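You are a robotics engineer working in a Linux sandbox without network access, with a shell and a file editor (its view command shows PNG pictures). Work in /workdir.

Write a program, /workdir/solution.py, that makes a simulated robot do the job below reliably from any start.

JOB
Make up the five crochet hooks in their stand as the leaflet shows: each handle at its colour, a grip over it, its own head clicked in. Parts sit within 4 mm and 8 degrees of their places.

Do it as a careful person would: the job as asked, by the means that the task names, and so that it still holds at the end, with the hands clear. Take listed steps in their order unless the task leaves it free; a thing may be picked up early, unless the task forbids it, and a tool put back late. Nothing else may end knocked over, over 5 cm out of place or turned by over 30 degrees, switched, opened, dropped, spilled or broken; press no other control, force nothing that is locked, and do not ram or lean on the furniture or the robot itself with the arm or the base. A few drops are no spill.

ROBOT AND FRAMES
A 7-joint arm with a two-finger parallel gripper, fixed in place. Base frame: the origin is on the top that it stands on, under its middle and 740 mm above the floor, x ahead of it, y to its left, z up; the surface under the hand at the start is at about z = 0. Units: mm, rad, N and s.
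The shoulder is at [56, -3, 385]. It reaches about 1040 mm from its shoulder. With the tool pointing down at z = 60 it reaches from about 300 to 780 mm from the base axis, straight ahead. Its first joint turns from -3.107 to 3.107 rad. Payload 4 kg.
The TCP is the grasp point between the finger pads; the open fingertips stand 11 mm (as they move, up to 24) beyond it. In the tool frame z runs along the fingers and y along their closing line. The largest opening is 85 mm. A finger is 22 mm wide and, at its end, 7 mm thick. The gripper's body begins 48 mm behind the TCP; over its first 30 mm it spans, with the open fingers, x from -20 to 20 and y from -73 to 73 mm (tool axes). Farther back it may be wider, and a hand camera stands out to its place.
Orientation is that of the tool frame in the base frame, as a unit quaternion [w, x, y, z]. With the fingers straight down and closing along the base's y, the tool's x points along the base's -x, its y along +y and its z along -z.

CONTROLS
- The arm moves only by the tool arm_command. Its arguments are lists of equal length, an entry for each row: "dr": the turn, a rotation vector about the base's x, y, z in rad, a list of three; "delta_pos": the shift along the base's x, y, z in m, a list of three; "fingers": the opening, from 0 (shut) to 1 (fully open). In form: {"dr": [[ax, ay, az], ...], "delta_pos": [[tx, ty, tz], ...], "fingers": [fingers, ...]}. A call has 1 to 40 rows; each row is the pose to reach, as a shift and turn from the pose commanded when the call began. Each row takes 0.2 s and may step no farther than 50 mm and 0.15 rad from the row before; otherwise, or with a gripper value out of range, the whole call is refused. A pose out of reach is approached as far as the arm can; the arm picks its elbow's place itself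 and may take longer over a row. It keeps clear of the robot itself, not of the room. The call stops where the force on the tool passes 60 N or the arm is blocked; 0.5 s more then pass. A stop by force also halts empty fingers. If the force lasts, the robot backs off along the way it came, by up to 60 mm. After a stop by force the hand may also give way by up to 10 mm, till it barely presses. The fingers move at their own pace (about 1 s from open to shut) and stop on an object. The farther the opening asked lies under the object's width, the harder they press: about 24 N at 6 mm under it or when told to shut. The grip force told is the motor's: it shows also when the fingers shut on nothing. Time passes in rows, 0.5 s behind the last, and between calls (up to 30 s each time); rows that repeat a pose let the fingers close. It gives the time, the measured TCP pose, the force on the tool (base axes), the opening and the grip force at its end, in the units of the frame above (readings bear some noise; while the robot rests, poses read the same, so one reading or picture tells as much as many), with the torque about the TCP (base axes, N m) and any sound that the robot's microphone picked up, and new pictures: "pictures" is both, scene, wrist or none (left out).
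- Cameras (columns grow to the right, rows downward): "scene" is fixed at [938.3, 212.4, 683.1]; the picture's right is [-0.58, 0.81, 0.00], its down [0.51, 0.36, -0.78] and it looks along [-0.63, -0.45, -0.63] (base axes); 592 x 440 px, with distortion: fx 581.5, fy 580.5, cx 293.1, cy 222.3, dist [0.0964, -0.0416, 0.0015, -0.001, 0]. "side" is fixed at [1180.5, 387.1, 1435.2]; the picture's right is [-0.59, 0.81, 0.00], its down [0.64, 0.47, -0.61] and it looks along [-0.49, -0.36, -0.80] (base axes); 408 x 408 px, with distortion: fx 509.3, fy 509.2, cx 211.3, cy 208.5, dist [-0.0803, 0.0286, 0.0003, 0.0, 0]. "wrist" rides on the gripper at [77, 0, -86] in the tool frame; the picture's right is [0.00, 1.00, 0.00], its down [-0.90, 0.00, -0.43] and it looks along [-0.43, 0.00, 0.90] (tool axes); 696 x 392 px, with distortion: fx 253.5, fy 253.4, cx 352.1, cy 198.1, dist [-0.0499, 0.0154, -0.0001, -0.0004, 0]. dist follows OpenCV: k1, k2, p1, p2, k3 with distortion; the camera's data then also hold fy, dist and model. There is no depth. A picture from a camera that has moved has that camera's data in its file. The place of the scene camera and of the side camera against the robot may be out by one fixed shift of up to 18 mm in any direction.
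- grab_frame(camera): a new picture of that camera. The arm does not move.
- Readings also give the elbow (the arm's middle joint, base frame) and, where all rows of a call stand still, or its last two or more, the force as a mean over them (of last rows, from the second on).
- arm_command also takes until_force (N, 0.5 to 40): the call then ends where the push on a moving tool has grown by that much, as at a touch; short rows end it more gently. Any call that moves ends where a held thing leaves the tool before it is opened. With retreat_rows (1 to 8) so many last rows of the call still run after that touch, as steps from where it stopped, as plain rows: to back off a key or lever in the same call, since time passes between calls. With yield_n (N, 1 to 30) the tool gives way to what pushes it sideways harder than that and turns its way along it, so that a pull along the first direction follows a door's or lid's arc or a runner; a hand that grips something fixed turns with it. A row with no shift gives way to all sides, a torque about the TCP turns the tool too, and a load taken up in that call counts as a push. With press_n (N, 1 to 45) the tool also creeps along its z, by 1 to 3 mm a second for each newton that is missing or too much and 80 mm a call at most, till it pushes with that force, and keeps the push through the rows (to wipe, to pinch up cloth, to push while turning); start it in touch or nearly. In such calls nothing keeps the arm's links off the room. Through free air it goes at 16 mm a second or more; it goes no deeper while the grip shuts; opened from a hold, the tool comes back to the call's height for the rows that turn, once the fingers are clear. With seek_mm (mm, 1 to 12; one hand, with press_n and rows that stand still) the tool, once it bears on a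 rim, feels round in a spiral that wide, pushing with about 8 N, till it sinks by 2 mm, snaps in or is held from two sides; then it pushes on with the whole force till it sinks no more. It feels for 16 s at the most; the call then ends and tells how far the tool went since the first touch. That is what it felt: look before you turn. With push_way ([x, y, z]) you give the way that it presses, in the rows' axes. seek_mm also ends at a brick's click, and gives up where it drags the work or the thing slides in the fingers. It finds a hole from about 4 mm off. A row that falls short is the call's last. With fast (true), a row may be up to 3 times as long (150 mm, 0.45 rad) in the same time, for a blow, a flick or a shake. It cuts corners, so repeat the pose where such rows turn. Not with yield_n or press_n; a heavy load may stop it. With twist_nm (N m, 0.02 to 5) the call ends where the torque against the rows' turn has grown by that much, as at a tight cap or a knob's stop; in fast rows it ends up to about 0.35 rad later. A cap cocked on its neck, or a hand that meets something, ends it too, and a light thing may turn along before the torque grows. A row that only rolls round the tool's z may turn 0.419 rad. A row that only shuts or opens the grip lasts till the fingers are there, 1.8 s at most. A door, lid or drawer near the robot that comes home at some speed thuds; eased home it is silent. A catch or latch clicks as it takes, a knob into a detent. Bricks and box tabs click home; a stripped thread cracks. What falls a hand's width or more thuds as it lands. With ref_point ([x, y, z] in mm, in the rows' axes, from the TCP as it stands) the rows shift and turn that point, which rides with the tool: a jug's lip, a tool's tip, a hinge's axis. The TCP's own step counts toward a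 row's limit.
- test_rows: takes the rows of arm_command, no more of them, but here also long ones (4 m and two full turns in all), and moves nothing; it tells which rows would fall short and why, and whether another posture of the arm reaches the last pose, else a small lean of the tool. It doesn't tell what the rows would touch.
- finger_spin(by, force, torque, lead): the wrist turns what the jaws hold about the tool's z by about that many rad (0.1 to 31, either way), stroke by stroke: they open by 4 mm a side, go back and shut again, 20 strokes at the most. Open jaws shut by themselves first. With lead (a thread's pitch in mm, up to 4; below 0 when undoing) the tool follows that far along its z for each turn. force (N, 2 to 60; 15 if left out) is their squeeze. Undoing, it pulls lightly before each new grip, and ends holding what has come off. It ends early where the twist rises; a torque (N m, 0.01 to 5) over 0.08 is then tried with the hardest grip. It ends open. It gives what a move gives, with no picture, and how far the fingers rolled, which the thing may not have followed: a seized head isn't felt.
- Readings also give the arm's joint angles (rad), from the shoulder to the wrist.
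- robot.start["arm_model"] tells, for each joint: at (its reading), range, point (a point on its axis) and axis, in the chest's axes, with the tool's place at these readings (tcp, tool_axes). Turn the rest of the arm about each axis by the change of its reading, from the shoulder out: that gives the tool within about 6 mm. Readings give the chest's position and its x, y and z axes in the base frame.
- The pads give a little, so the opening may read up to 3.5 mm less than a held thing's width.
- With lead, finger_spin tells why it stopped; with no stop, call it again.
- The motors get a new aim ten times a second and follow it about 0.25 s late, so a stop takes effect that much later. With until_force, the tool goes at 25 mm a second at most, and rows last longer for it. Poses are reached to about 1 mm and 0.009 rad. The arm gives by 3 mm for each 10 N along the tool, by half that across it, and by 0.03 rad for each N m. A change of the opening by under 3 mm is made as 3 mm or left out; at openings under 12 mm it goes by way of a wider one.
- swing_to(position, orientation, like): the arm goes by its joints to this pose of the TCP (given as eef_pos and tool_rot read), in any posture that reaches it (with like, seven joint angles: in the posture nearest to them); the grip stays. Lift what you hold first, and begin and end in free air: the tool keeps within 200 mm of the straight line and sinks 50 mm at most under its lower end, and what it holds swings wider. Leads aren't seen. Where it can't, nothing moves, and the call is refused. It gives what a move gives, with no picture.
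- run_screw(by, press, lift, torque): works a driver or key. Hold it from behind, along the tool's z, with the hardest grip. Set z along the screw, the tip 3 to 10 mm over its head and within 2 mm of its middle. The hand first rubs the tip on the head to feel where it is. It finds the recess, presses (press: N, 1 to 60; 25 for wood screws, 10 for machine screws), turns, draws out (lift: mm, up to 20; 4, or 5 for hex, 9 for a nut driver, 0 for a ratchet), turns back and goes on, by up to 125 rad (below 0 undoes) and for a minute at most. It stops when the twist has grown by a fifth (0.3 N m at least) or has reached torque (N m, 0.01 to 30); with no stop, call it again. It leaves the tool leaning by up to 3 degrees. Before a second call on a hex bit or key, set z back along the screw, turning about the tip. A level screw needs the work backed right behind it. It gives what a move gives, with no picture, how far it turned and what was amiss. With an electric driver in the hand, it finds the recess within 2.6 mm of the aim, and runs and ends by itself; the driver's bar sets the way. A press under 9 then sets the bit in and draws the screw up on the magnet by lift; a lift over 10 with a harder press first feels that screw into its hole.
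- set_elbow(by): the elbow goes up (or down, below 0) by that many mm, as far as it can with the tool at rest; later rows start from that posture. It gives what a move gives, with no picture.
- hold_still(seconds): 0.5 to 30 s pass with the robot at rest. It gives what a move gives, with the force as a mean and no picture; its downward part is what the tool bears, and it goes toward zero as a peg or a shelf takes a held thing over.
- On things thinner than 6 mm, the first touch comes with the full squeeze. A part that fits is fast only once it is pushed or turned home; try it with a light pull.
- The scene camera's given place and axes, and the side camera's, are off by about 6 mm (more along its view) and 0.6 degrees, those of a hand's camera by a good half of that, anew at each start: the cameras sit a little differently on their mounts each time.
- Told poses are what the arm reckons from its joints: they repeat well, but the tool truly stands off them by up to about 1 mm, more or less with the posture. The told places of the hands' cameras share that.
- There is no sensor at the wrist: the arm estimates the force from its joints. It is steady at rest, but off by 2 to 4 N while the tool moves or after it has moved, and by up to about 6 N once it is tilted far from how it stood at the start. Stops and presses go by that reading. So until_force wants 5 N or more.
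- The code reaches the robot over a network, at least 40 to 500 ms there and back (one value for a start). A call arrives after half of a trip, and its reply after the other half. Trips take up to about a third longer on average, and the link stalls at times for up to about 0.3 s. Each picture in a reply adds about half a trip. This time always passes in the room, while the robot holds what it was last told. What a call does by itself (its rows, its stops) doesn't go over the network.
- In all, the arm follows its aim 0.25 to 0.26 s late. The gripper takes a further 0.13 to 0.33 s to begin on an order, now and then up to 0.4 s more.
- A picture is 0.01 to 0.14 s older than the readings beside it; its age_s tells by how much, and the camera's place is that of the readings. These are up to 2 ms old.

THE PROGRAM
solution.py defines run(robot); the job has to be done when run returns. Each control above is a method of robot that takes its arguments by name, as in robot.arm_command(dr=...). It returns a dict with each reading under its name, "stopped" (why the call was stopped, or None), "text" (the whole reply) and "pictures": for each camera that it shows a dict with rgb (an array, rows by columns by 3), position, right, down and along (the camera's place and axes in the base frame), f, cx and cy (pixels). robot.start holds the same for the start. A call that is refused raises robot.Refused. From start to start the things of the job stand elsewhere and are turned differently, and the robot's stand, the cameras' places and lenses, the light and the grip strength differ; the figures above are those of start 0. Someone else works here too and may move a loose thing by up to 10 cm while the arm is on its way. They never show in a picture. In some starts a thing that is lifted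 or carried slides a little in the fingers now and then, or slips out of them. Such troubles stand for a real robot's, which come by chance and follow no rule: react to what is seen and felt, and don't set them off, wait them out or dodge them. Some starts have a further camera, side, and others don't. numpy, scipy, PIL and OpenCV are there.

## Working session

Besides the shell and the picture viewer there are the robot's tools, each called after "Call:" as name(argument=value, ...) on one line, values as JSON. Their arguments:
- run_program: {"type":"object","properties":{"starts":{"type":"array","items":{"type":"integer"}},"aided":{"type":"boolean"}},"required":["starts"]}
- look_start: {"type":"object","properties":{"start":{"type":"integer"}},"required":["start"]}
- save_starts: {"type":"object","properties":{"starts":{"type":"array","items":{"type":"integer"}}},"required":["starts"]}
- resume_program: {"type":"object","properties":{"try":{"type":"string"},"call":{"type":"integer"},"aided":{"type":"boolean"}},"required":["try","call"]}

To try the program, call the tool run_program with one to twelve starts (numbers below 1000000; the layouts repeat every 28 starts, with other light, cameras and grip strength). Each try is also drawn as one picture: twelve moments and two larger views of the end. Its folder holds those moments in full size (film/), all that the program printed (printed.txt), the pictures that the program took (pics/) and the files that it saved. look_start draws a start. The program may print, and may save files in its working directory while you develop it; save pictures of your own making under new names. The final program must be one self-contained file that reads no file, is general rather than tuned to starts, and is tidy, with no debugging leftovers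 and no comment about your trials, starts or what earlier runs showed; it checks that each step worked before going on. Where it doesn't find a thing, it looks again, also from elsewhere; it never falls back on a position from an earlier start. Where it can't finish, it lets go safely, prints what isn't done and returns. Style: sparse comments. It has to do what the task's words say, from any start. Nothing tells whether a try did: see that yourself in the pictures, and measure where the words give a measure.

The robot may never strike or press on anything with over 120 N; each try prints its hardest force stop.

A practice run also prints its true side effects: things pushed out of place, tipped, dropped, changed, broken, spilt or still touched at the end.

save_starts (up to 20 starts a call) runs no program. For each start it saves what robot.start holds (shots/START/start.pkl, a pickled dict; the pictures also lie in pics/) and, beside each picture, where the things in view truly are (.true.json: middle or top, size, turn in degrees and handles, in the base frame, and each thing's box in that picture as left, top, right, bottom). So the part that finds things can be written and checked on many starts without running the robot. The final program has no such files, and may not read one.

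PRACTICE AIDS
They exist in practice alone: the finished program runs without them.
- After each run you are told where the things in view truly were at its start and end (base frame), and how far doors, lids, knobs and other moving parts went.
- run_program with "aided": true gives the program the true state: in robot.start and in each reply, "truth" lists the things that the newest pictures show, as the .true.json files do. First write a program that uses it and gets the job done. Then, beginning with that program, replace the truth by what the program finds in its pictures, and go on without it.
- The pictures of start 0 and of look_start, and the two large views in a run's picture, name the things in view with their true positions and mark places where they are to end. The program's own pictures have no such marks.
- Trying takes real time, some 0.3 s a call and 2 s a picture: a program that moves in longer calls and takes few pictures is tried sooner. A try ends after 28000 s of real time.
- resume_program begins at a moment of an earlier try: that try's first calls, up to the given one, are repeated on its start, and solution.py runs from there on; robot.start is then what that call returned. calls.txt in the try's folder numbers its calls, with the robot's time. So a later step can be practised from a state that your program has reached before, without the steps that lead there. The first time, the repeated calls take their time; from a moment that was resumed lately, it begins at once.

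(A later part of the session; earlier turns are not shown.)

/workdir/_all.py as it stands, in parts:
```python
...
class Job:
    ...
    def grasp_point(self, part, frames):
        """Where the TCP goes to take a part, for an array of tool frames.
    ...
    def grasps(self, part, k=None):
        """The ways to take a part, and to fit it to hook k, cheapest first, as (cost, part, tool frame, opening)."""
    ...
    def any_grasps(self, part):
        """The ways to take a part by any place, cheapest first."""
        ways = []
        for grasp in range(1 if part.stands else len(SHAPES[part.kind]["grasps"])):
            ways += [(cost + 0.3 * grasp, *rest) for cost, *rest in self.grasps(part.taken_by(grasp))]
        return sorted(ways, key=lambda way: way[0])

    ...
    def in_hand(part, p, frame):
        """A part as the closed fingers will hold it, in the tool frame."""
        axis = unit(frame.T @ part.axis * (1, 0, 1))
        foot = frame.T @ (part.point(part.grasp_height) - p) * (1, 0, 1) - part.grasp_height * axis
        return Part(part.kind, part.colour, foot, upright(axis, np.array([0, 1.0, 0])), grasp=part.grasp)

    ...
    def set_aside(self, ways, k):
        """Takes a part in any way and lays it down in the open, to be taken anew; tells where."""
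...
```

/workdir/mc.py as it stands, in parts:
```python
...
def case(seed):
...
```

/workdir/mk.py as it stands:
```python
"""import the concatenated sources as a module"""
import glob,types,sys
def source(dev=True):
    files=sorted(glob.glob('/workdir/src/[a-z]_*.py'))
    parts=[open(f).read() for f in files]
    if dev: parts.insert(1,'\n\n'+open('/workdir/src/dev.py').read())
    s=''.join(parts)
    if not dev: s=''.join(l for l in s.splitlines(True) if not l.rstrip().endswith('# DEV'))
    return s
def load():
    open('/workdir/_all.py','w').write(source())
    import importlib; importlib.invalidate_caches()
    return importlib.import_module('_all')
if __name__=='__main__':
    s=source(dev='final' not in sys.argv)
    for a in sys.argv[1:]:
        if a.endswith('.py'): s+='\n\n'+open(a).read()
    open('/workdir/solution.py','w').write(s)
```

```bash
cd /workdir && (timeout 500 python3 mc.py 150 0 > /tmp/mc_a.txt 2>&1 & timeout 500 python3 mc.py 150 1000 > /tmp/mc_b.txt 2>&1; wait; cat /tmp/mc_a.txt /tmp/mc_b.txt)
```

```text
grip 0 {'aside1': 6, 'direct': 35, 'roll': 3, 'shove': 4}
grip 34 {'direct': 2}
handle 0 {'STUCK': 2, 'aside0': 1, 'aside1': 1, 'aside2': 2, 'aside3': 1, 'direct': 8, 'roll': 3, 'shove': 4}
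handle 22 {'aside2': 1, 'aside4': 1, 'direct': 8}
handle 34 {'aside1': 1, 'direct': 5}
head 0 {'aside0': 2, 'aside2': 4, 'aside3': 8, 'direct': 20, 'roll': 11, 'shove': 4}
head 22 {'aside3': 1, 'direct': 6}
head 34 {'aside2': 4, 'aside3': 1, 'direct': 1}
[75, 91]
grip 0 {'aside0': 1, 'aside1': 4, 'direct': 29, 'roll': 4, 'shove': 3}
grip 34 {'aside1': 2, 'direct': 1, 'roll': 1, 'shove': 1}
handle 0 {'STUCK': 1, 'aside0': 1, 'aside2': 6, 'aside3': 5, 'aside4': 2, 'direct': 20, 'roll': 3}
handle 22 {'direct': 3}
handle 34 {'aside0': 1, 'direct': 8}
head 0 {'STUCK': 2, 'aside0': 2, 'aside2': 4, 'aside3': 3, 'direct': 19, 'roll': 11, 'shove': 1}
head 22 {'aside0': 2, 'aside2': 1, 'aside3': 2, 'direct': 5}
head 34 {'aside2': 2}
[1017, 1070, 1111]
```

```bash
cd /workdir && python3 mk.py
```

```text
(no output)
```

Call:
run_program(starts=[106,97])

```text
start 106: the program ran to its end; ended at 699 s after 345 calls; force stops 0; side effects: none; picture: runs/040_start106/film.png
truly, at the start (base frame, mm): hook stand middle [174.0, -470.0, 17.0], turned 127.0 degrees; green hook handle middle [346.0, -300.0, 49.0], turned 130.0 degrees; rubber grip middle [451.0, -572.0, 20.0], turned 94.0 degrees; red hook handle middle [281.0, -224.0, 49.0], turned 130.0 degrees; rubber grip middle [362.0, -445.0, 20.0], turned 155.0 degrees; blue hook handle middle [411.0, -376.0, 49.0], turned 130.0 degrees; rubber grip middle [1.0, -352.0, 20.0], turned -136.0 degrees; purple hook handle middle [313.0, -262.0, 49.0], turned 130.0 degrees; rubber grip middle [-13.0, -277.0, 20.0], turned 118.0 degrees; yellow hook handle middle [378.0, -338.0, 49.0], turned 130.0 degrees; rubber grip middle [-66.0, -197.0, 20.0], turned 111.0 degrees; green hook head middle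 [95.0, -218.0, 44.0], turned 133.0 degrees; red hook head middle [197.0, -328.0, 44.0], turned 133.0 degrees; blue hook head middle [61.0, -182.0, 44.0], turned 133.0 degrees; purple hook head middle [163.0, -291.0, 44.0], turned 133.0 degrees; yellow hook head middle [129.0, -255.0, 44.0], turned 133.0 degrees
truly, at the end (base frame, mm): hook stand middle [174.0, -470.0, 17.0], turned 127.0 degrees; green hook handle middle [236.0, -554.0, 55.0], turned 131.0 degrees; rubber grip middle [205.0, -511.0, 78.0], turned 94.0 degrees; red hook handle middle [205.0, -511.0, 55.0], turned 122.0 degrees; rubber grip middle [237.0, -554.0, 78.0], turned 160.0 degrees; blue hook handle middle [174.0, -470.0, 55.0], turned 131.0 degrees; rubber grip middle [111.0, -387.0, 78.0], turned -112.0 degrees; purple hook handle middle [142.0, -428.0, 55.0], turned 123.0 degrees; rubber grip middle [143.0, -429.0, 78.0], turned 162.0 degrees; yellow hook handle middle [111.0, -387.0, 55.0], turned 113.0 degrees; rubber grip middle [173.0, -470.0, 78.0], turned 178.0 degrees; green hook head middle [236.0, -553.0, 120.0], turned 103.0 degrees; red hook head middle [205.0, -512.0, 120.0], turned 126.0 degrees; blue hook head middle [174.0, -470.0, 120.0], turned 81.0 degrees; purple hook head middle [142.0, -429.0, 120.0], turned 126.0 degrees; yellow hook head middle [111.0, -387.0, 120.0], turned 155.0 degrees

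start 97: the program ran to its end; ended at 911 s after 391 calls; force stops 0; side effects: none; picture: runs/040_start97/film.png
truly, at the start (base frame, mm): hook stand middle [232.0, -473.0, 17.0], turned 138.0 degrees; green hook handle middle [444.0, -488.0, 49.0], turned 121.0 degrees; rubber grip middle [328.0, -742.0, 20.0], turned -90.0 degrees; red hook handle middle [392.0, -403.0, 49.0], turned 121.0 degrees; rubber grip middle [407.0, -610.0, 20.0], turned 69.0 degrees; blue hook handle middle [496.0, -574.0, 49.0], turned 121.0 degrees; rubber grip middle [98.0, -339.0, 20.0], turned -173.0 degrees; purple hook handle middle [418.0, -446.0, 49.0], turned 121.0 degrees; rubber grip middle [-23.0, -403.0, 20.0], turned -44.0 degrees; yellow hook handle middle [470.0, -531.0, 49.0], turned 121.0 degrees; rubber grip middle [-86.0, -442.0, 20.0], turned -79.0 degrees; green hook head middle [202.0, -238.0, 44.0], turned 142.0 degrees; red hook head middle [321.0, -330.0, 44.0], turned 142.0 degrees; blue hook head middle [162.0, -208.0, 44.0], turned 142.0 degrees; purple hook head middle [281.0, -299.0, 44.0], turned 142.0 degrees; yellow hook head middle [242.0, -269.0, 44.0], turned 142.0 degrees
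truly, at the end (base frame, mm): hook stand middle [232.0, -473.0, 17.0], turned 138.0 degrees; green hook handle middle [309.0, -544.0, 55.0], turned 122.0 degrees; rubber grip middle [271.0, -508.0, 78.0], turned -113.0 degrees; red hook handle middle [271.0, -508.0, 55.0], turned 122.0 degrees; rubber grip middle [309.0, -543.0, 78.0], turned 69.0 degrees; blue hook handle middle [233.0, -473.0, 55.0], turned 136.0 degrees; rubber grip middle [194.0, -437.0, 78.0], turned -151.0 degrees; purple hook handle middle [194.0, -438.0, 55.0], turned 121.0 degrees; rubber grip middle [156.0, -403.0, 78.0], turned -22.0 degrees; yellow hook handle middle [156.0, -402.0, 55.0], turned 112.0 degrees; rubber grip middle [233.0, -472.0, 78.0], turned -45.0 degrees; green hook head middle [309.0, -543.0, 120.0], turned 157.0 degrees; red hook head middle [271.0, -508.0, 120.0], turned 117.0 degrees; blue hook head middle [233.0, -473.0, 120.0], turned 165.0 degrees; purple hook head middle [194.0, -438.0, 120.0], turned 127.0 degrees; yellow hook head middle [156.0, -403.0, 120.0], turned 150.0 degrees
Looking round again: a grip is not in the hand.
```

```bash
cd /workdir && grep -nE "TROUBLE|ASIDE|ROLL|MISS|GRASP|examine|Looking" runs/040_start97/printed.txt | cut -c1-200; echo; grep -nE "TROUBLE|ASIDE|ROLL|MISS|examine|Looking" runs/040_start106/printed.txt | cut -c1-200
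```

```text
1:Looking round again: a grip is not in the hand.
```

View /workdir/runs/040_start97/film.png

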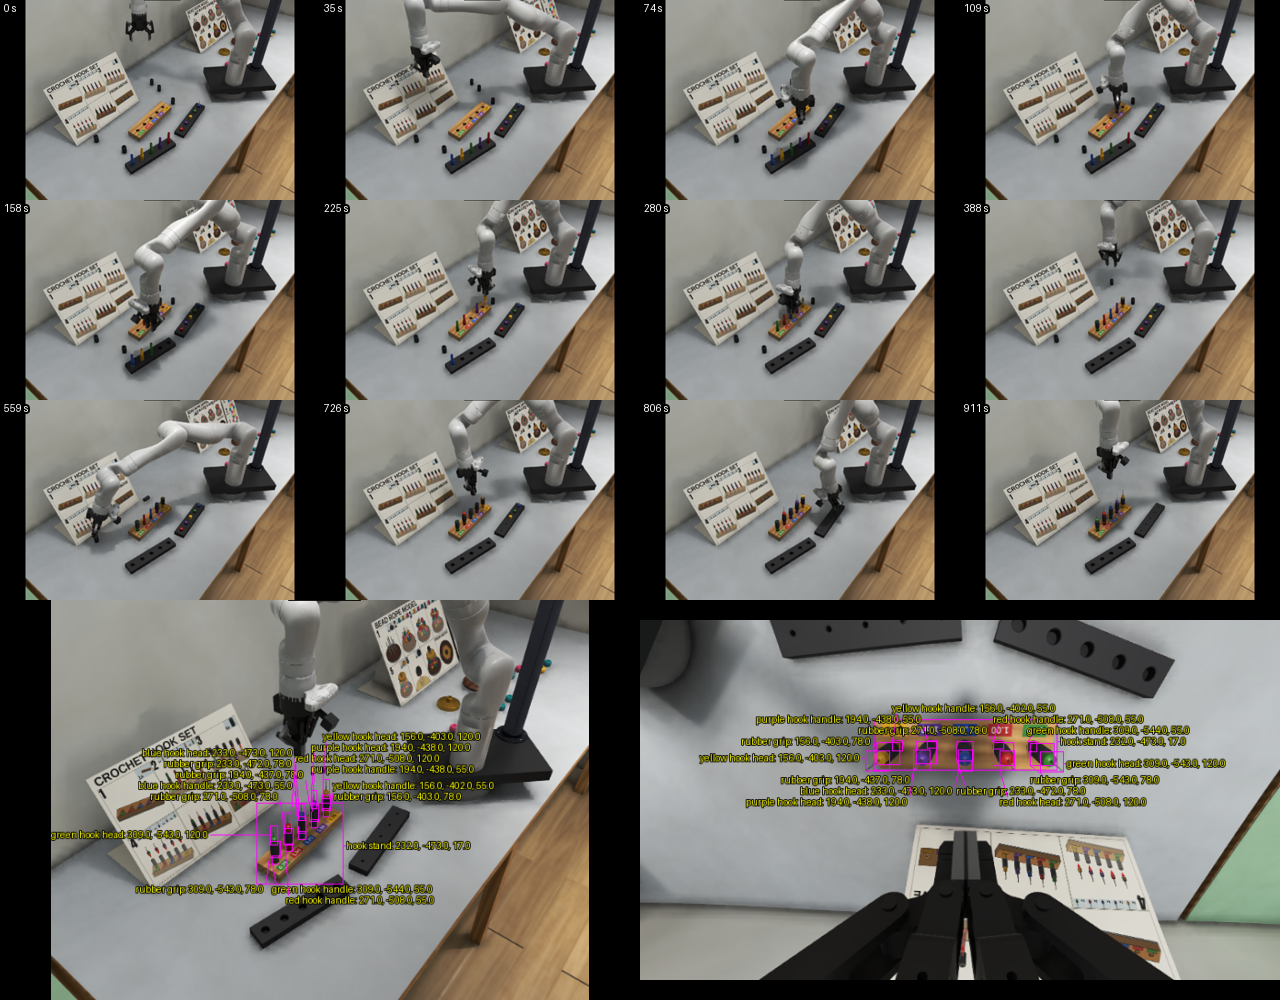

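```bash
cd /workdir && ls runs/040_start97 | head -20; cat src/dev.py | head -40; cat lg.sh; cat ly.py | head -40
```

```text
calls.txt
film
film.png
log.txt
pics
printed.txt
show001_v010.jpg
show002_v011.jpg
show003_v014.jpg
show004_v015.jpg
show005_v016.jpg
show006_v019.jpg
show007_v020.jpg
show008_v021.jpg
show009_v024.jpg
show010_v025.jpg
show011_v026.jpg
show012_v029.jpg
show013_v030.jpg
show014_v031.jpg
import pickle, time
_LOG = [None]
def log(*a):
    if _LOG[0] is None: _LOG[0] = open('log.txt', 'w')
    with np.printoptions(suppress=True, precision=2, linewidth=200):
        print(*a, file=_LOG[0], flush=True)
def trace(tag, a, b, L):
    extra = {k: v for k, v in L.items() if not k.startswith('stopped') and k not in ('mean force','text','t','eef_pos','tool_rot','force','ft_torque','finger_gap','gripper_force','joint angles','elbow','chest position','chest axes','truth','pictures',"joints allow a turn about the tool's z of")}
    log('   .', L['t'], tag, a, b if len(b) else '', '->', L['eef_pos'], (L['stopped'] or '')[:200], 'F', L['force'], 'gap', L['finger_gap'], extra or '', 'q', np.round(L['joint angles'], 2))
def keep(name, obj):
    pickle.dump(obj, open(name + '.pkl', 'wb'))
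_N = [0]
def keepview(job):
    _N[0] += 1
    r = job.arm.reply
    pickle.dump(dict(pic=dict(r['pictures']['wrist']), gap=r['finger_gap'], fix=job.fix, t=r['t'], stand=job.stand, truth=r.get('truth'),
                     held=job.held and (job.held.kind, job.held.colour, job.held.foot, job.held.frame), fitted=set(job.fitted)), open('view%03d.pkl' % _N[0], 'wb'))
    log('VIEW', _N[0])
_S = [0]
def show(job, view, part, mask, half=50, scale=4):
    _S[0] += 1
    cx, cy = np.clip(np.round(view.project(part.middle)), 0, (696, 392)).astype(int); x0, y0 = cx - half, cy - half
    rgb = 255 * (view.rgb / 255) ** 0.75
    rgb[cv2.morphologyEx(mask, cv2.MORPH_GRADIENT, np.ones((2, 2))) > 0] *= (0.7, 1.2, 1.2)
    im = cv2.copyMakeBorder(rgb, half, half, half, half, cv2.BORDER_CONSTANT)[cy:cy + 2 * half, cx:cx + 2 * half]
    im = np.clip(cv2.resize(im, None, fx=scale, fy=scale, interpolation=cv2.INTER_CUBIC), 0, 255).astype(np.uint8)
    for _, o, *_ in part.sights(view, mask, None):
        for p in view.project(part.placed(o[:, 0])):
            q = (p - (x0, y0) + 0.5) * scale - 0.5
            if abs(q).max() < 5000: cv2.circle(im, tuple(np.round(q * 16).astype(int).tolist()), 12, (255, 255, 255), -1, cv2.LINE_AA, 4)
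    cv2.imwrite('show%03d_v%03d.jpg' % (_S[0], _N[0]), im[..., ::-1])
#!/bin/bash
# lg.sh RUN [all]: short log
f=/workdir/runs/$1/log.txt
if [ "$2" = all ]; then sed -E "s/ q \[.*//" $f; else grep -E -v '^(VIEW|search)' $f | grep -E -v "^   \. .*(swing|move \[[^]]*\]  ->)" | sed -E "s/ q \[.*//"; fi
import sys,glob,re,numpy as np
out=[];norm=[]
for r in sorted(sum((glob.glob('/workdir/runs/'+g) for g in sys.argv[1:]),[])):
    cur=None;lv=0
    try: L=open(r+'/log.txt').readlines()
    except: continue
    for l in L:
        w=l.split()
        if not w: continue
        if w[0]=='VIEW': lv=int(w[1])
        if w[0]=='GRASP':
            m=re.match(r'GRASP (?:the \w+|a) (\w+) +(\d*) *\[([^\]]*)\] cost (\S+) tilt (\S+) opening (\S+)',l)
            cur=None
            if m:
                z=float(m[3].split()[2]); ly=abs(z-dict(handle=58,grip=19.5,head=29.5)[m[1]])>2.5
                cur=dict(r=r.split('/')[-1],k=m[1],z=z,t=m[5],o=int(m[6]),e=[],s=[],ly=ly); (out if ly else norm).append(cur)
        if not cur: continue
        if w[0]=='slide':
            if not cur['s']: cur['e'].append('v%d S%s(%s/%s)'%(lv,w[1],w[2],w[4]))
            cur['s'].append(float(w[2]))
        if w[0]=='MISS': cur['e'].append('M')
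        if w[0]=='ASIDE': cur['e'].append('ASIDE'); cur=None
        elif w[0]=='FITTED' and '[' in l: cur['e'].append('OK'); cur=None
        elif w[0]=='TROUBLE': cur['e'].append('T:'+' '.join(w[-4:])); cur=None
for c in sorted(out,key=lambda c:(c['k'],c['o'])):
    if c['s']: print(c['r'].replace('_start',':'),c['k'],'z%.0f t%s o%d'%(c['z'],c['t'],c['o']),' '.join(c['e']))
for k in ('handle','grip','head'):
    s=[c['s'][0] for c in norm if c['k']==k and c['s']]; print(k,len(s),np.percentile(s,[0,1,5,50]).round(2))
```

```bash
cd /workdir && for r in 040_start97 040_start106; do echo == $r; grep -E "^(TROUBLE|ASIDE|ROLL|MISS|GRASP a|examine|FITTED grip)" runs/$r/log.txt | cut -c1-200; done; python3 ly.py '040*'
```

```text
== 040_start97
GRASP a grip  [ 407.14 -609.47   19.5 ] cost 0.12 tilt -0 opening 38
FITTED grip 0 [ 0.5  -0.28  0.02]
GRASP a grip  [ -23.14 -403.28   19.5 ] cost 0.40 tilt -6 opening 38
FITTED grip 4 [ 0.28 -0.41 -0.03]
GRASP a grip  [ -86.78 -441.48   19.5 ] cost 0.49 tilt -6 opening 38
TROUBLE a grip is not in the hand
examine a grip share 0.72 score 0.72 [  50.89 -484.12   10.69] [ 0.66 -0.75  0.  ]
GRASP a grip  [  98.23 -338.95   19.5 ] cost 0.69 tilt -12 opening 38
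FITTED grip 3 [ 0.6   0.39 -0.02]
GRASP a grip  [ 328.73 -741.2    19.5 ] cost 1.17 tilt -18 opening 38
FITTED grip 1 [ 0.2   0.   -0.01]
GRASP a grip  [  50.89 -484.12   10.69] cost 4.94 tilt -42 opening 38
FITTED grip 2 [0.55 0.53 0.02]
== 040_start106
GRASP a grip  [ 362.08 -444.38   19.5 ] cost 0.05 tilt -0 opening 38
FITTED grip 0 [ 0.84 -0.95 -0.  ]
GRASP a grip  [ 451.27 -571.11   19.5 ] cost 0.07 tilt -0 opening 38
FITTED grip 1 [ 0.4  -0.69  0.01]
GRASP a grip  [   0.1  -351.47   19.5 ] cost 0.64 tilt -12 opening 38
FITTED grip 4 [ 0.35 -0.02 -0.  ]
GRASP a grip  [ -13.35 -276.28   19.5 ] cost 0.96 tilt -18 opening 38
FITTED grip 3 [-0.05 -0.3   0.02]
GRASP a grip  [ -66.51 -196.89   19.5 ] cost 1.53 tilt -24 opening 38
FITTED grip 2 [-0.83 -0.23  0.  ]
040:97 grip z11 t-42 o38 v72 S1.0(2.31/2.31) OK
handle 10 [2.32 2.32 2.34 2.66]
grip 9 [1.12 1.14 1.22 2.49]
head 10 [2.55 2.55 2.55 2.78]
```

```bash
cd /workdir && cat > t24.py <<'E'
import mc,numpy as np,sys,collections,time
A=mc.A; C=collections.Counter()
for s in range(int(sys.argv[2]),int(sys.argv[2])+int(sys.argv[1])):
    c=mc.case(s)
    if c is None: continue
    j,f,k,z,i=c
    if j.grasps(f,k): continue
    w=j.any_grasps(f)
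    if not w: continue
    def take(ways):
        _,part,frame,op=ways[0]; p=j.grasp_point(part,frame)
        j.loose.remove(f); j.held=j.in_hand(part,p,frame); j.taken_at=(p,frame); j.arm.p=p+120*A.UP; j.arm.frame=frame
        j.arm.reply=dict(j.arm.reply,finger_gap=part.width); j.orig=p
    j.take=take; j.lift=lambda:None; j.put_back=lambda:None
    t=time.process_time(); out=j.set_aside(w,k); t=time.process_time()-t
    ok=out is not j.orig
    C[f.kind,ok]+=1
    if not ok: print(s,f.kind,z,'no option',w[0][1].grasp,flush=True)
print(C)
E
(timeout 550 python3 t24.py 120 0 > /tmp/a.txt 2>&1 & timeout 550 python3 t24.py 120 1000 > /tmp/b.txt 2>&1; wait; cat /tmp/a.txt /tmp/b.txt)
```

```text
Counter({(np.str_('head'), True): 16, (np.str_('grip'), True): 5, (np.str_('handle'), True): 4})
Counter({(np.str_('head'), True): 13, (np.str_('handle'), True): 11, (np.str_('grip'), True): 6})
```

```bash
cd /workdir && python3 lint.py; python3 mk.py final && rm -rf src_bak_040 && cp -r src src_bak_040 && cp solution.py sol_040.py && wc solution.py && grep -nE "DEV|log\(|open\(|pickle|truth|keepview|show\(" solution.py; awk 'length>120' solution.py | wc -l; sed -n 1,420p solution.py
```

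```text
unused def run
undefined set() 1703 lines
 1702 10791 85844 solution.py
272:                fit = ramp(np.log(brightness), np.log(0.52), np.log(0.24)) * ramp(saturation, 0.38, 0.22)
274:                fit = ramp(np.log(brightness), np.log(0.6), np.log(0.06))
0
"""Makes up five crochet hooks in their stand: handles, then grips, then heads."""
import contextlib
import copy
import itertools

import cv2
import numpy as np
from scipy.ndimage import maximum_filter1d, uniform_filter1d
from scipy.optimize import least_squares
from scipy.spatial import ConvexHull
from scipy.spatial.transform import Rotation

# Lengths are in mm and angles in rad. Colours are in the order of the stand's labels.
COLOURS = ("green", "red", "blue", "purple", "yellow")
UP = np.array([0.0, 0.0, 1.0])


def turn(vector):
    return Rotation.from_rotvec(vector).as_matrix()


def about(axis, angle):
    """Rotation matrices about x, y or z (0, 1, 2) for an array of angles."""
    return turn(np.asarray(angle, float).reshape(-1, 1) * np.eye(3)[axis]).reshape(np.shape(angle) + (3, 3))


def tool_frame(heading, tilt):
    """The camera looks toward heading; a positive tilt lowers the camera's side."""
    return about(2, heading) @ about(1, np.pi - np.asarray(tilt))


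def wrap(angle):
    return (angle + np.pi) % (2 * np.pi) - np.pi


def at(xy, z):
    return np.array([xy[0], xy[1], z], float)


def level_distance(a, b):
    return np.hypot(a[0] - b[0], a[1] - b[1])


def unit(v):
    return v / np.maximum(np.linalg.norm(v, axis=-1, keepdims=True), 1e-9)


def ramp(value, low, high):
    return np.clip((value - low) / (high - low), 0, 1)


def grid(*axes):
    return np.stack(np.meshgrid(*axes, indexing="ij"), -1).reshape(-1, len(axes))


def span(half, step):
    return np.arange(-round(half / step), round(half / step) + 1) * float(step)


def carry(pose, points):
    """Points of a thing's own frame in the base frame, for a pose (x, y, yaw) or an array of them."""
    pose = np.asarray(pose, float)
    return np.asarray(points, float) @ about(2, -pose[..., 2]) + (pose * (1, 1, 0))[..., None, :]


def block(x, y, yaw, half_u, half_v, top):
    return carry((x, y, yaw), grid([-half_u, half_u], [-half_v, half_v], [0, top]))


# ---------------------------------------------------------------- the hand

CAMERA_AT = np.array([76.8, 0.0, -86.6])
CAMERA_AXES = np.array([[0, 1, 0], [-0.9028, 0, -0.4301], [-0.4301, 0, 0.9028]])


def tip_reach(gap):
    """How far the fingertips stand beyond the TCP."""
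    return np.sqrt(57.5 ** 2 - (gap / 2 - 5.7) ** 2) - 33.0


def finger_links(gap):
    """Each link of a finger: its ends in the tool's y and z, its radius and its half width."""
    h, e = gap / 2, tip_reach(gap)
    drive = 0.68 - 0.8 * gap / 85
    inner, outer = (h + 7.5, e - 44.5), (h + 25.5, e - 51)
    knuckle = (30.6 + 31.7 * np.cos(drive), -83.5 + 31.7 * np.sin(drive))
    return [((h + 4, e - 4), (h + 4, e - 34), 4, 11), ((h + 9, e - 22), (h + 10, e - 40), 5.5, 8),
            (inner, outer, 6.5, 13.5), ((13.2, -77.5), inner, 6.5, 19.5),
            (outer, knuckle, 6.5, 13.5), (knuckle, (30.6, -83.5), 7, 13.5)]


def hand_solids(gap):
    """The parts of the hand that its own camera sees, each as the corners of a convex solid."""
    ring = np.exp(1j * np.pi / 4 * (np.arange(8) + 0.5)) * 1.06
    solids = [np.array(list(itertools.product((-20, 20), (-22, 22), (-80, -62))), float),
              np.array([(40 * c.real, 40 * c.imag, z) for c in ring for z in (-76, -100)])]
    for side in (-1, 1):
        h, e = gap / 2, tip_reach(gap)
        solids.append(np.array(list(itertools.product((-11, 11), (side * h, side * (h + 7.5)), (e, e - 38)))))
        for a, b, r, w in finger_links(gap)[1:]:
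            solids.append(np.array([(x, side * (y + r * c.real), z + r * c.imag)
                                    for y, z in (a, b) for c in ring for x in (-w, w)]))
    return solids


def hand_balls(gap, play=0):
    """Balls (x, y, z, radius) in the tool frame that fill the hand, its camera and the wrist.

    With play, they fill the fingers' way as these open that much farther.
    """
    balls = []
    for opening in np.linspace(gap, gap + play, int(np.ceil(play / 18)) + 1):
        links = finger_links(opening)
        links[0] = (np.subtract(links[0][0], (0, 6)),) + links[0][1:]  # the grasp itself keeps the very tips clear
        for (a, b, r, w), side in itertools.product(links, (-1, 1)):
            count = int(np.hypot(*np.subtract(a, b)) / (1.5 * r)) + 2
            for (y, z), x in itertools.product(np.linspace(a, b, count), np.linspace(r - w, w - r, 2 + (w > 2 * r))):
                balls.append((x, side * y, z, r))
    balls += [(x, y, -68, 12) for x in (-9, 9) for y in (-15, 0, 15)]
    balls += [(0, 0, z, 42) for z in (-105, -130)] + [(0, 0, z, 50) for z in range(-165, -330, -35)]
    balls += [(82 + 0.9 * s, y, -96 + 0.43 * s, 18) for s in (-7, 7) for y in (-7, 7)]
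    balls += [(55, 0, -115, 18), (-42, 0, -122, 26)] + [(60, y, -168, 26) for y in (-25, 25)]
    return np.array(balls, float)


# ---------------------------------------------------------------- the arm

class Kinematics:
    def __init__(self, start):
        model, chest = start["arm_model"], np.array(start["chest position"])
        self.rest, self.limits = np.array(model["at"]), np.array(model["range"])
        self.points, self.axes = np.array(model["point"]) + chest, unit(np.array(model["axis"]))
        self.tcp, self.frame = np.array(model["tcp"]) + chest, np.array(model["tool_axes"]).T
        self.shoulder = at(self.points[0], self.points[1][2])
        self.upper, self.fore, self.hand = (np.linalg.norm(a - b) for a, b in (
            self.points[[1, 3]], self.points[[3, 5]], (self.points[5], self.tcp)))

    def bearing(self, p):
        return np.arctan2(p[1] - self.shoulder[1], p[0] - self.shoulder[0])

    def forward(self, q):
        """The TCP's place and the tool's frame, for joint angles or an array of them."""
        p, frame = self.tcp[:, None], self.frame
        for point, axis, angle in list(zip(self.points[..., None], self.axes, (q - self.rest).T))[::-1]:
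            step = turn(np.multiply.outer(angle, axis))
            p, frame = point + step @ (p - point), step @ frame
        return p[..., 0], frame

    def inverse(self, p, frame, flip=False):
        """Joint angles with the elbow up, and their least margin to a limit, for arrays of poses."""
        wrist = p - self.hand * frame[..., 2] - self.shoulder
        r, d = np.hypot(wrist[..., 0], wrist[..., 1]), np.linalg.norm(wrist, axis=-1)
        a, b = self.upper, self.fore
        q1 = np.arctan2(wrist[..., 1], wrist[..., 0])
        q2 = np.arctan2(r, wrist[..., 2]) - np.arccos(np.clip((a * a + d * d - b * b) / (2 * a * d), -1, 1))
        q4 = np.arccos(np.clip((d * d - a * a - b * b) / (2 * a * b), -1, 1))
        m = np.swapaxes(about(2, q1) @ about(1, q2 + q4), -1, -2) @ frame @ about(2, np.pi)
        q5, q6 = -np.arctan2(m[..., 1, 2], m[..., 0, 2]), np.arccos(np.clip(m[..., 2, 2], -1, 1))
        q7 = -np.arctan2(m[..., 2, 1], -m[..., 2, 0])
        if flip:
            q5, q6, q7 = wrap(q5 + np.pi), -q6, wrap(q7 + np.pi)
        q = np.stack([q1, q2, 0 * q1, q4, q5, q6, q7], -1)
        margin = np.minimum(q - self.limits[:, 0], self.limits[:, 1] - q).min(-1)
        return q, np.minimum(margin, q4 - 0.22)


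# ---------------------------------------------------------------- pictures

HUES = dict(green=(82, 125), red=(-12, 12), blue=(213, 237), purple=(253, 300), yellow=(31, 55), wood=(21, 45))


def sample(image, pixels, outside=0.0):
    flat = np.asarray(pixels, np.float32).reshape(-1, 2)
    padded = np.resize(flat, (len(flat) // 1024 + 1, 1024, 2)) if len(flat) else np.zeros((1, 1, 2), np.float32)
    values = cv2.remap(image, padded, None, cv2.INTER_LINEAR, borderValue=(outside,) * 3)
    return values.reshape((-1,) + image.shape[2:])[:len(flat)].reshape(pixels.shape[:-1] + image.shape[2:])


class View:
    """A picture with its camera. fix corrects the camera's told place (mm) and axes (rad)."""

    def __init__(self, picture, fix=np.zeros(6), gap=None):
        self.rgb = np.asarray(picture["rgb"], np.float32)
        self.light = (self.rgb / 255) ** 2.2
        u, _, vt = np.linalg.svd(np.array([picture[k] for k in ("right", "down", "along")], float))
        self.told_axes, self.told_place = u @ vt, np.array(picture["position"], float)
        self.focal = np.array([picture["f"], picture.get("fy", picture["f"])])
        self.centre = np.array([picture["cx"], picture["cy"]])
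        self.dist = np.array(picture.get("dist", np.zeros(5)), float)
        self.gap, self.cache = gap, {}
        self.refit(fix)

    def refit(self, fix):
        self.axes = turn(fix[3:]) @ self.told_axes
        self.place = self.told_place + fix[:3] @ self.told_axes
        self.cache.pop("hand", None)
        return self

    def project(self, points):
        local = (points - self.place) @ self.axes.T
        depth = np.maximum(local[..., 2], 1.0)
        x, y = local[..., 0] / depth, local[..., 1] / depth
        r2 = np.minimum(x * x + y * y, 1.5 * np.sum((self.centre / self.focal) ** 2))
        k1, k2, p1, p2, k3 = self.dist
        scale = 1 + r2 * (k1 + r2 * (k2 + r2 * k3))
        bent = np.stack([x * scale + 2 * p1 * x * y + p2 * (r2 + 2 * x * x),
                         y * scale + 2 * p2 * x * y + p1 * (r2 + 2 * y * y)], -1)
        return bent * self.focal + self.centre

    def on_plane(self, pixels, z):
        matrix = np.array([[self.focal[0], 0, self.centre[0]], [0, self.focal[1], self.centre[1]], [0, 0, 1]])
        flat = cv2.undistortPoints(np.array(pixels, float).reshape(-1, 1, 2), matrix, self.dist)[:, 0]
        rays = np.c_[flat, np.ones(len(flat))] @ self.axes
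        return self.place + rays * (z - self.place[2]) / np.minimum(rays[:, 2:], -1e-3)

    def tool(self):
        """The tool's pose, from the told pose of the camera that rides on it."""
        frame = self.told_axes.T @ CAMERA_AXES
        return self.told_place - frame @ CAMERA_AT, frame

    def imagined(self, p, frame, fix, gap):
        """The hand's camera as it would stand at another pose of the tool."""
        view = copy.copy(self)
        view.told_axes, view.told_place, view.cache, view.gap = CAMERA_AXES @ frame.T, p + frame @ CAMERA_AT, {}, gap
        return view.refit(fix)

    def paint(self, mask, points, grow=0):
        points = points[(points - self.place) @ self.axes[2] > 5]
        if len(points) < 3:
            return
        outline = cv2.convexHull(np.clip(self.project(points) * 16, -3e4, 3e4).astype(np.int32))
        cv2.fillConvexPoly(mask, outline, 1, shift=4)
        if grow:
            cv2.polylines(mask, [outline], True, 1, 2 * grow, shift=4)

    def may_hide(self, solid, point):
        """Whether a convex solid stands before a point rather than behind it."""
        planes = ConvexHull(solid).equations
        return planes[np.argmax(planes @ np.r_[point, 1])] @ np.r_[self.place, 1] < 0

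    def masked(self, solids, grow):
        mask = np.zeros(self.rgb.shape[:2], np.float32)
        for solid in solids:
            self.paint(mask, solid, grow)
        return mask

    def hand_mask(self):
        if "hand" not in self.cache:
            tcp, frame = self.tool()
            self.cache["hand"] = self.masked([] if self.gap is None else [
                solid @ frame.T + tcp for solid in hand_solids(self.gap)], 2)
        return self.cache["hand"]

    def colours(self):
        """Hue, saturation and brightness, all against the grey of the top."""
        if "hsv" not in self.cache:
            rgb = cv2.GaussianBlur(self.rgb, (0, 0), 0.6)
            some = rgb[::4, ::4].reshape(-1, 3)
            grey = some[(some.min(1) > np.maximum(70, 0.78 * some.max(1))) & (some.max(1) < 252)]
            grey = np.vstack([grey, np.full(3, 180, np.float32)])
            r, g, b = cv2.split(rgb / np.median(grey / grey.mean(1, keepdims=True), 0))
            high, low = np.maximum(np.maximum(r, g), b), np.minimum(np.minimum(r, g), b)
            hue = np.degrees(np.arctan2(1.732 * (g - b), 2 * r - g - b))
            self.cache["hsv"] = hue, (high - low) / (high + 10), (high + 4) / np.median(grey)
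        return self.cache["hsv"]

    def tint(self, name):
        """How well each pixel fits a colour, from 0 to 1."""
        if name not in self.cache:
            hue, saturation, brightness = self.colours()
            if name == "black":
                fit = ramp(np.log(brightness), np.log(0.52), np.log(0.24)) * ramp(saturation, 0.38, 0.22)
            elif name == "deep":
                fit = ramp(np.log(brightness), np.log(0.6), np.log(0.06))
            elif name == "ink":
                fit = ramp(saturation, 0.13, 0.3)
            else:
                low, high = HUES[name]
                fit = ramp(abs((hue - (low + high) / 2 + 180) % 360 - 180) - (high - low) / 2, 12, 0)
                fit *= ramp(saturation, *((0.52, 0.68) if name == "yellow" else (0.14, 0.36)))
                if name == "wood":
                    fit *= ramp(saturation, 0.72, 0.6)
                if name == "yellow":
                    sunlit = ramp(self.rgb[..., 0], 150, 200) * ramp(abs(hue - 56), 16, 12)
                    fit = np.maximum(fit, sunlit * ramp(saturation, 0.1, 0.2))
            self.cache[name] = fit.astype(np.float32)
        return self.cache[name]


# ---------------------------------------------------------------- fitting outlines to edges
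# An outline is an array of marks. Each mark is a point, a point a hair farther along, and one a hair outside.

HAIR = 0.1


def marks(points, along, outward):
    points = np.asarray(points, float)
    return np.stack([points, points + HAIR * np.asarray(along), points + HAIR * np.asarray(outward)], 1)


def facing(pixels):
    """The outward normals of marks that are given as pixels."""
    normals = unit(pixels[:, 1] - pixels[:, 0])[:, ::-1] * (1, -1)
    return normals * np.sign(np.sum(normals * (pixels[:, 2] - pixels[:, 0]), 1, keepdims=True))


def snap(view, pixels, tint, hidden, reach):
    """For each mark the nearby edge where the tint ends: its pixel, the normal, and a weight from 0 to 1."""
    normals, steps = facing(pixels), span(reach + 2, 0.5)
    line = pixels[:, :1] + normals[:, None] * steps[:, None]
    light, inside = sample(view.light, line), sample(tint, line)
    change = np.linalg.norm(light[:, 6:-2] - light[:, 2:-6] + light[:, 5:-3] - light[:, 3:-5], axis=2)
    contrast = np.linalg.norm(np.sqrt(light[:, 7:-1]) - np.sqrt(light[:, 1:-7]), axis=2)
    gate = ramp(inside[:, :-8] - inside[:, 8:], 0.05, 0.35)
    gate *= sample(hidden, line[:, 2:-6], 1.0) + sample(hidden, line[:, 6:-2], 1.0) == 0
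    gate[:, 1:-1] *= (change[:, 1:-1] >= change[:, :-2]) & (change[:, 1:-1] >= change[:, 2:])
    worth = np.sqrt(contrast) * gate * np.exp(-0.5 * (steps[4:-4] / (0.8 * reach)) ** 2)
    rows, best = np.arange(len(line)), worth[:, 1:-1].argmax(1) + 1
    before, top, after = (change[rows, best + k] for k in (-1, 0, 1))
    offset = steps[4:-4][best] + 0.25 * (after - before) / np.maximum(2 * top - before - after, 1e-6)
    weight = gate[rows, best] * ramp(contrast[rows, best], 0.02, 0.2)
    return pixels[:, 0] + normals * np.clip(offset, -reach, reach)[:, None], normals, weight


def settle(sights, guess, spread, reaches, home=None):
    """Moves the unknowns until outlines lie on edges; gives them, and the share of open marks that found one.

    sights(unknowns) lists (view, outline, tint, hidden, draw), where draw(unknowns, points) gives pixels.
    """
    x, spread = np.array(guess, float), np.array(spread, float)
    home = x.copy() if home is None else home
    for reach in reaches:
        matches, count = [], 0
        for view, outline, tint, hidden, draw in sights(x):
            if len(outline):
                pixels = draw(x, outline)
                edge, normals, weight = snap(view, pixels, tint, hidden, reach)
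                count += np.sum(sample(hidden, pixels[:, 0], 1.0) == 0)
                matches.append([draw] + [a[weight > 0] for a in (outline[:, 0], edge, normals, weight)])
        weights = np.concatenate([m[4] for m in matches] + [np.zeros(0)])
        if not len(weights):
            return x, 0.0

        def errors(x):
            return np.concatenate([np.sum((draw(x, points) - edge) * normals, 1)
                                   for draw, points, edge, normals, _ in matches])

        error = errors(x)
        slopes = np.stack([errors(x + nudge) - error for nudge in np.diag(0.01 * spread)], 1) * 100
        step = np.zeros(len(x))
        for _ in range(6):
            trust = weights / (1 + ((error + slopes @ step) / (0.3 * reach)) ** 2)
            step = -np.linalg.solve(slopes.T * trust @ slopes + np.eye(len(x)),
                                    slopes.T @ (trust * error) + (x - home) / spread)
        x = x + step * spread
    return x, np.sum((abs(errors(x)) < 0.9) * np.minimum(3 * weights, 1)) / max(count, 10)


# ---------------------------------------------------------------- the stand

STAND, PITCH, RACK_TOP = np.array([135.0, 36.0, 34.0]), 52.0, 22.0
HOLES = np.array([(PITCH * k, 0, STAND[2]) for k in range(-2, 3)])
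LABELS, LABEL = HOLES - (0, 24.0, 0), np.array([18.0, 9.0])
LABEL_RIM = np.r_[grid([-12, -4, 4, 12], [-7, 7], [0]), grid([-14, 14], [0], [0])]


def rectangle(middle, half, step, sides=((1, 0), (-1, 0), (0, 1), (0, -1))):
    outline = [np.zeros((0, 3, 3))]
    for out in np.array([(u, v, 0) for u, v in sides], float):
        along, size = np.cross(UP, out), at(half, 0)
        shares = span(abs(along) @ size - 0.5 * step - 1, step)[:, None]
        outline.append(marks(middle + out * size + shares * along, along, out))
    return np.concatenate(outline)


def stand_score(view, poses, hidden):
    """How much the picture looks like the stand at each pose, from about 0 to 1."""
    def mean(name, points):
        pixels = view.project(carry(poses, points))
        shown = 1 - sample(hidden, pixels, 1.0)
        return (np.sum(sample(view.tint(name), pixels) * shown, -1) + 0.2) / (shown.sum(-1) + 1)

    labels = np.array([mean(colour, LABEL_RIM + label) for colour, label in zip(COLOURS, LABELS)])
    wood = np.r_[grid(span(130, 26), [14, 28], [STAND[2]]), grid(span(130, 52), [-24.5], [STAND[2]]) + (26, 0, 0)]
    return labels.mean(0) * (0.4 + 0.6 * mean("wood", wood[abs(wood[:, 0]) < 131]))


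def labels_seen(view, pose, hidden):
    """The share of the labels that is in sight, and the share of that which has its colour."""
    pixels = view.project(carry(pose, (LABELS[:, None] + LABEL_RIM).reshape(-1, 3))).reshape(5, -1, 2)
    shown = 1 - sample(hidden, pixels, 1.0)
    tints = [sample(view.tint(colour), p) for colour, p in zip(COLOURS, pixels)]
    return shown.mean(), np.sum(tints * shown) / (shown.sum() + 1)


def find_stand(view, hidden, guesses=()):
    """The stand's likeliest pose in one picture, and its score."""
    spots = []
    for k, colour in enumerate(COLOURS[:4]):
        mask = cv2.morphologyEx(np.uint8(view.tint(colour) * (1 - hidden) > 0.4), cv2.MORPH_CLOSE, np.ones((3, 3)))
        _, _, stats, middles = cv2.connectedComponentsWithStats(mask)
        for blob in np.argsort(-stats[1:, 4])[:25] + 1:
            spots.append((k, view.on_plane(middles[blob], STAND[2])[0]))
    poses = list(guesses)
    for (i, a), (j, b) in itertools.combinations(spots, 2):
        if i < j and abs(np.linalg.norm(b - a) / (PITCH * (j - i)) - 1) < 0.25:
            yaw = np.arctan2(b[1] - a[1], b[0] - a[0])
            poses.append(at((a + b) / 2 - about(2, yaw) @ (LABELS[i] + LABELS[j]) / 2, yaw))
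    if not poses:
        return None, 0.0
    poses = np.array(poses)
    for size in (4, 2, 1):
        poses = poses[np.argsort(-stand_score(view, poses, hidden))[:4]]
        poses = (poses[:, None] + grid(span(2, 1), span(2, 1), span(0.02, 0.01)) * size).reshape(-1, 3)
    scores = stand_score(view, poses, hidden)
    return poses[scores.argmax()], scores.max()


def stand_sights(view, pose, hidden, draw):
    eye = (view.place - at(pose, 0)) @ about(2, pose[2])
```

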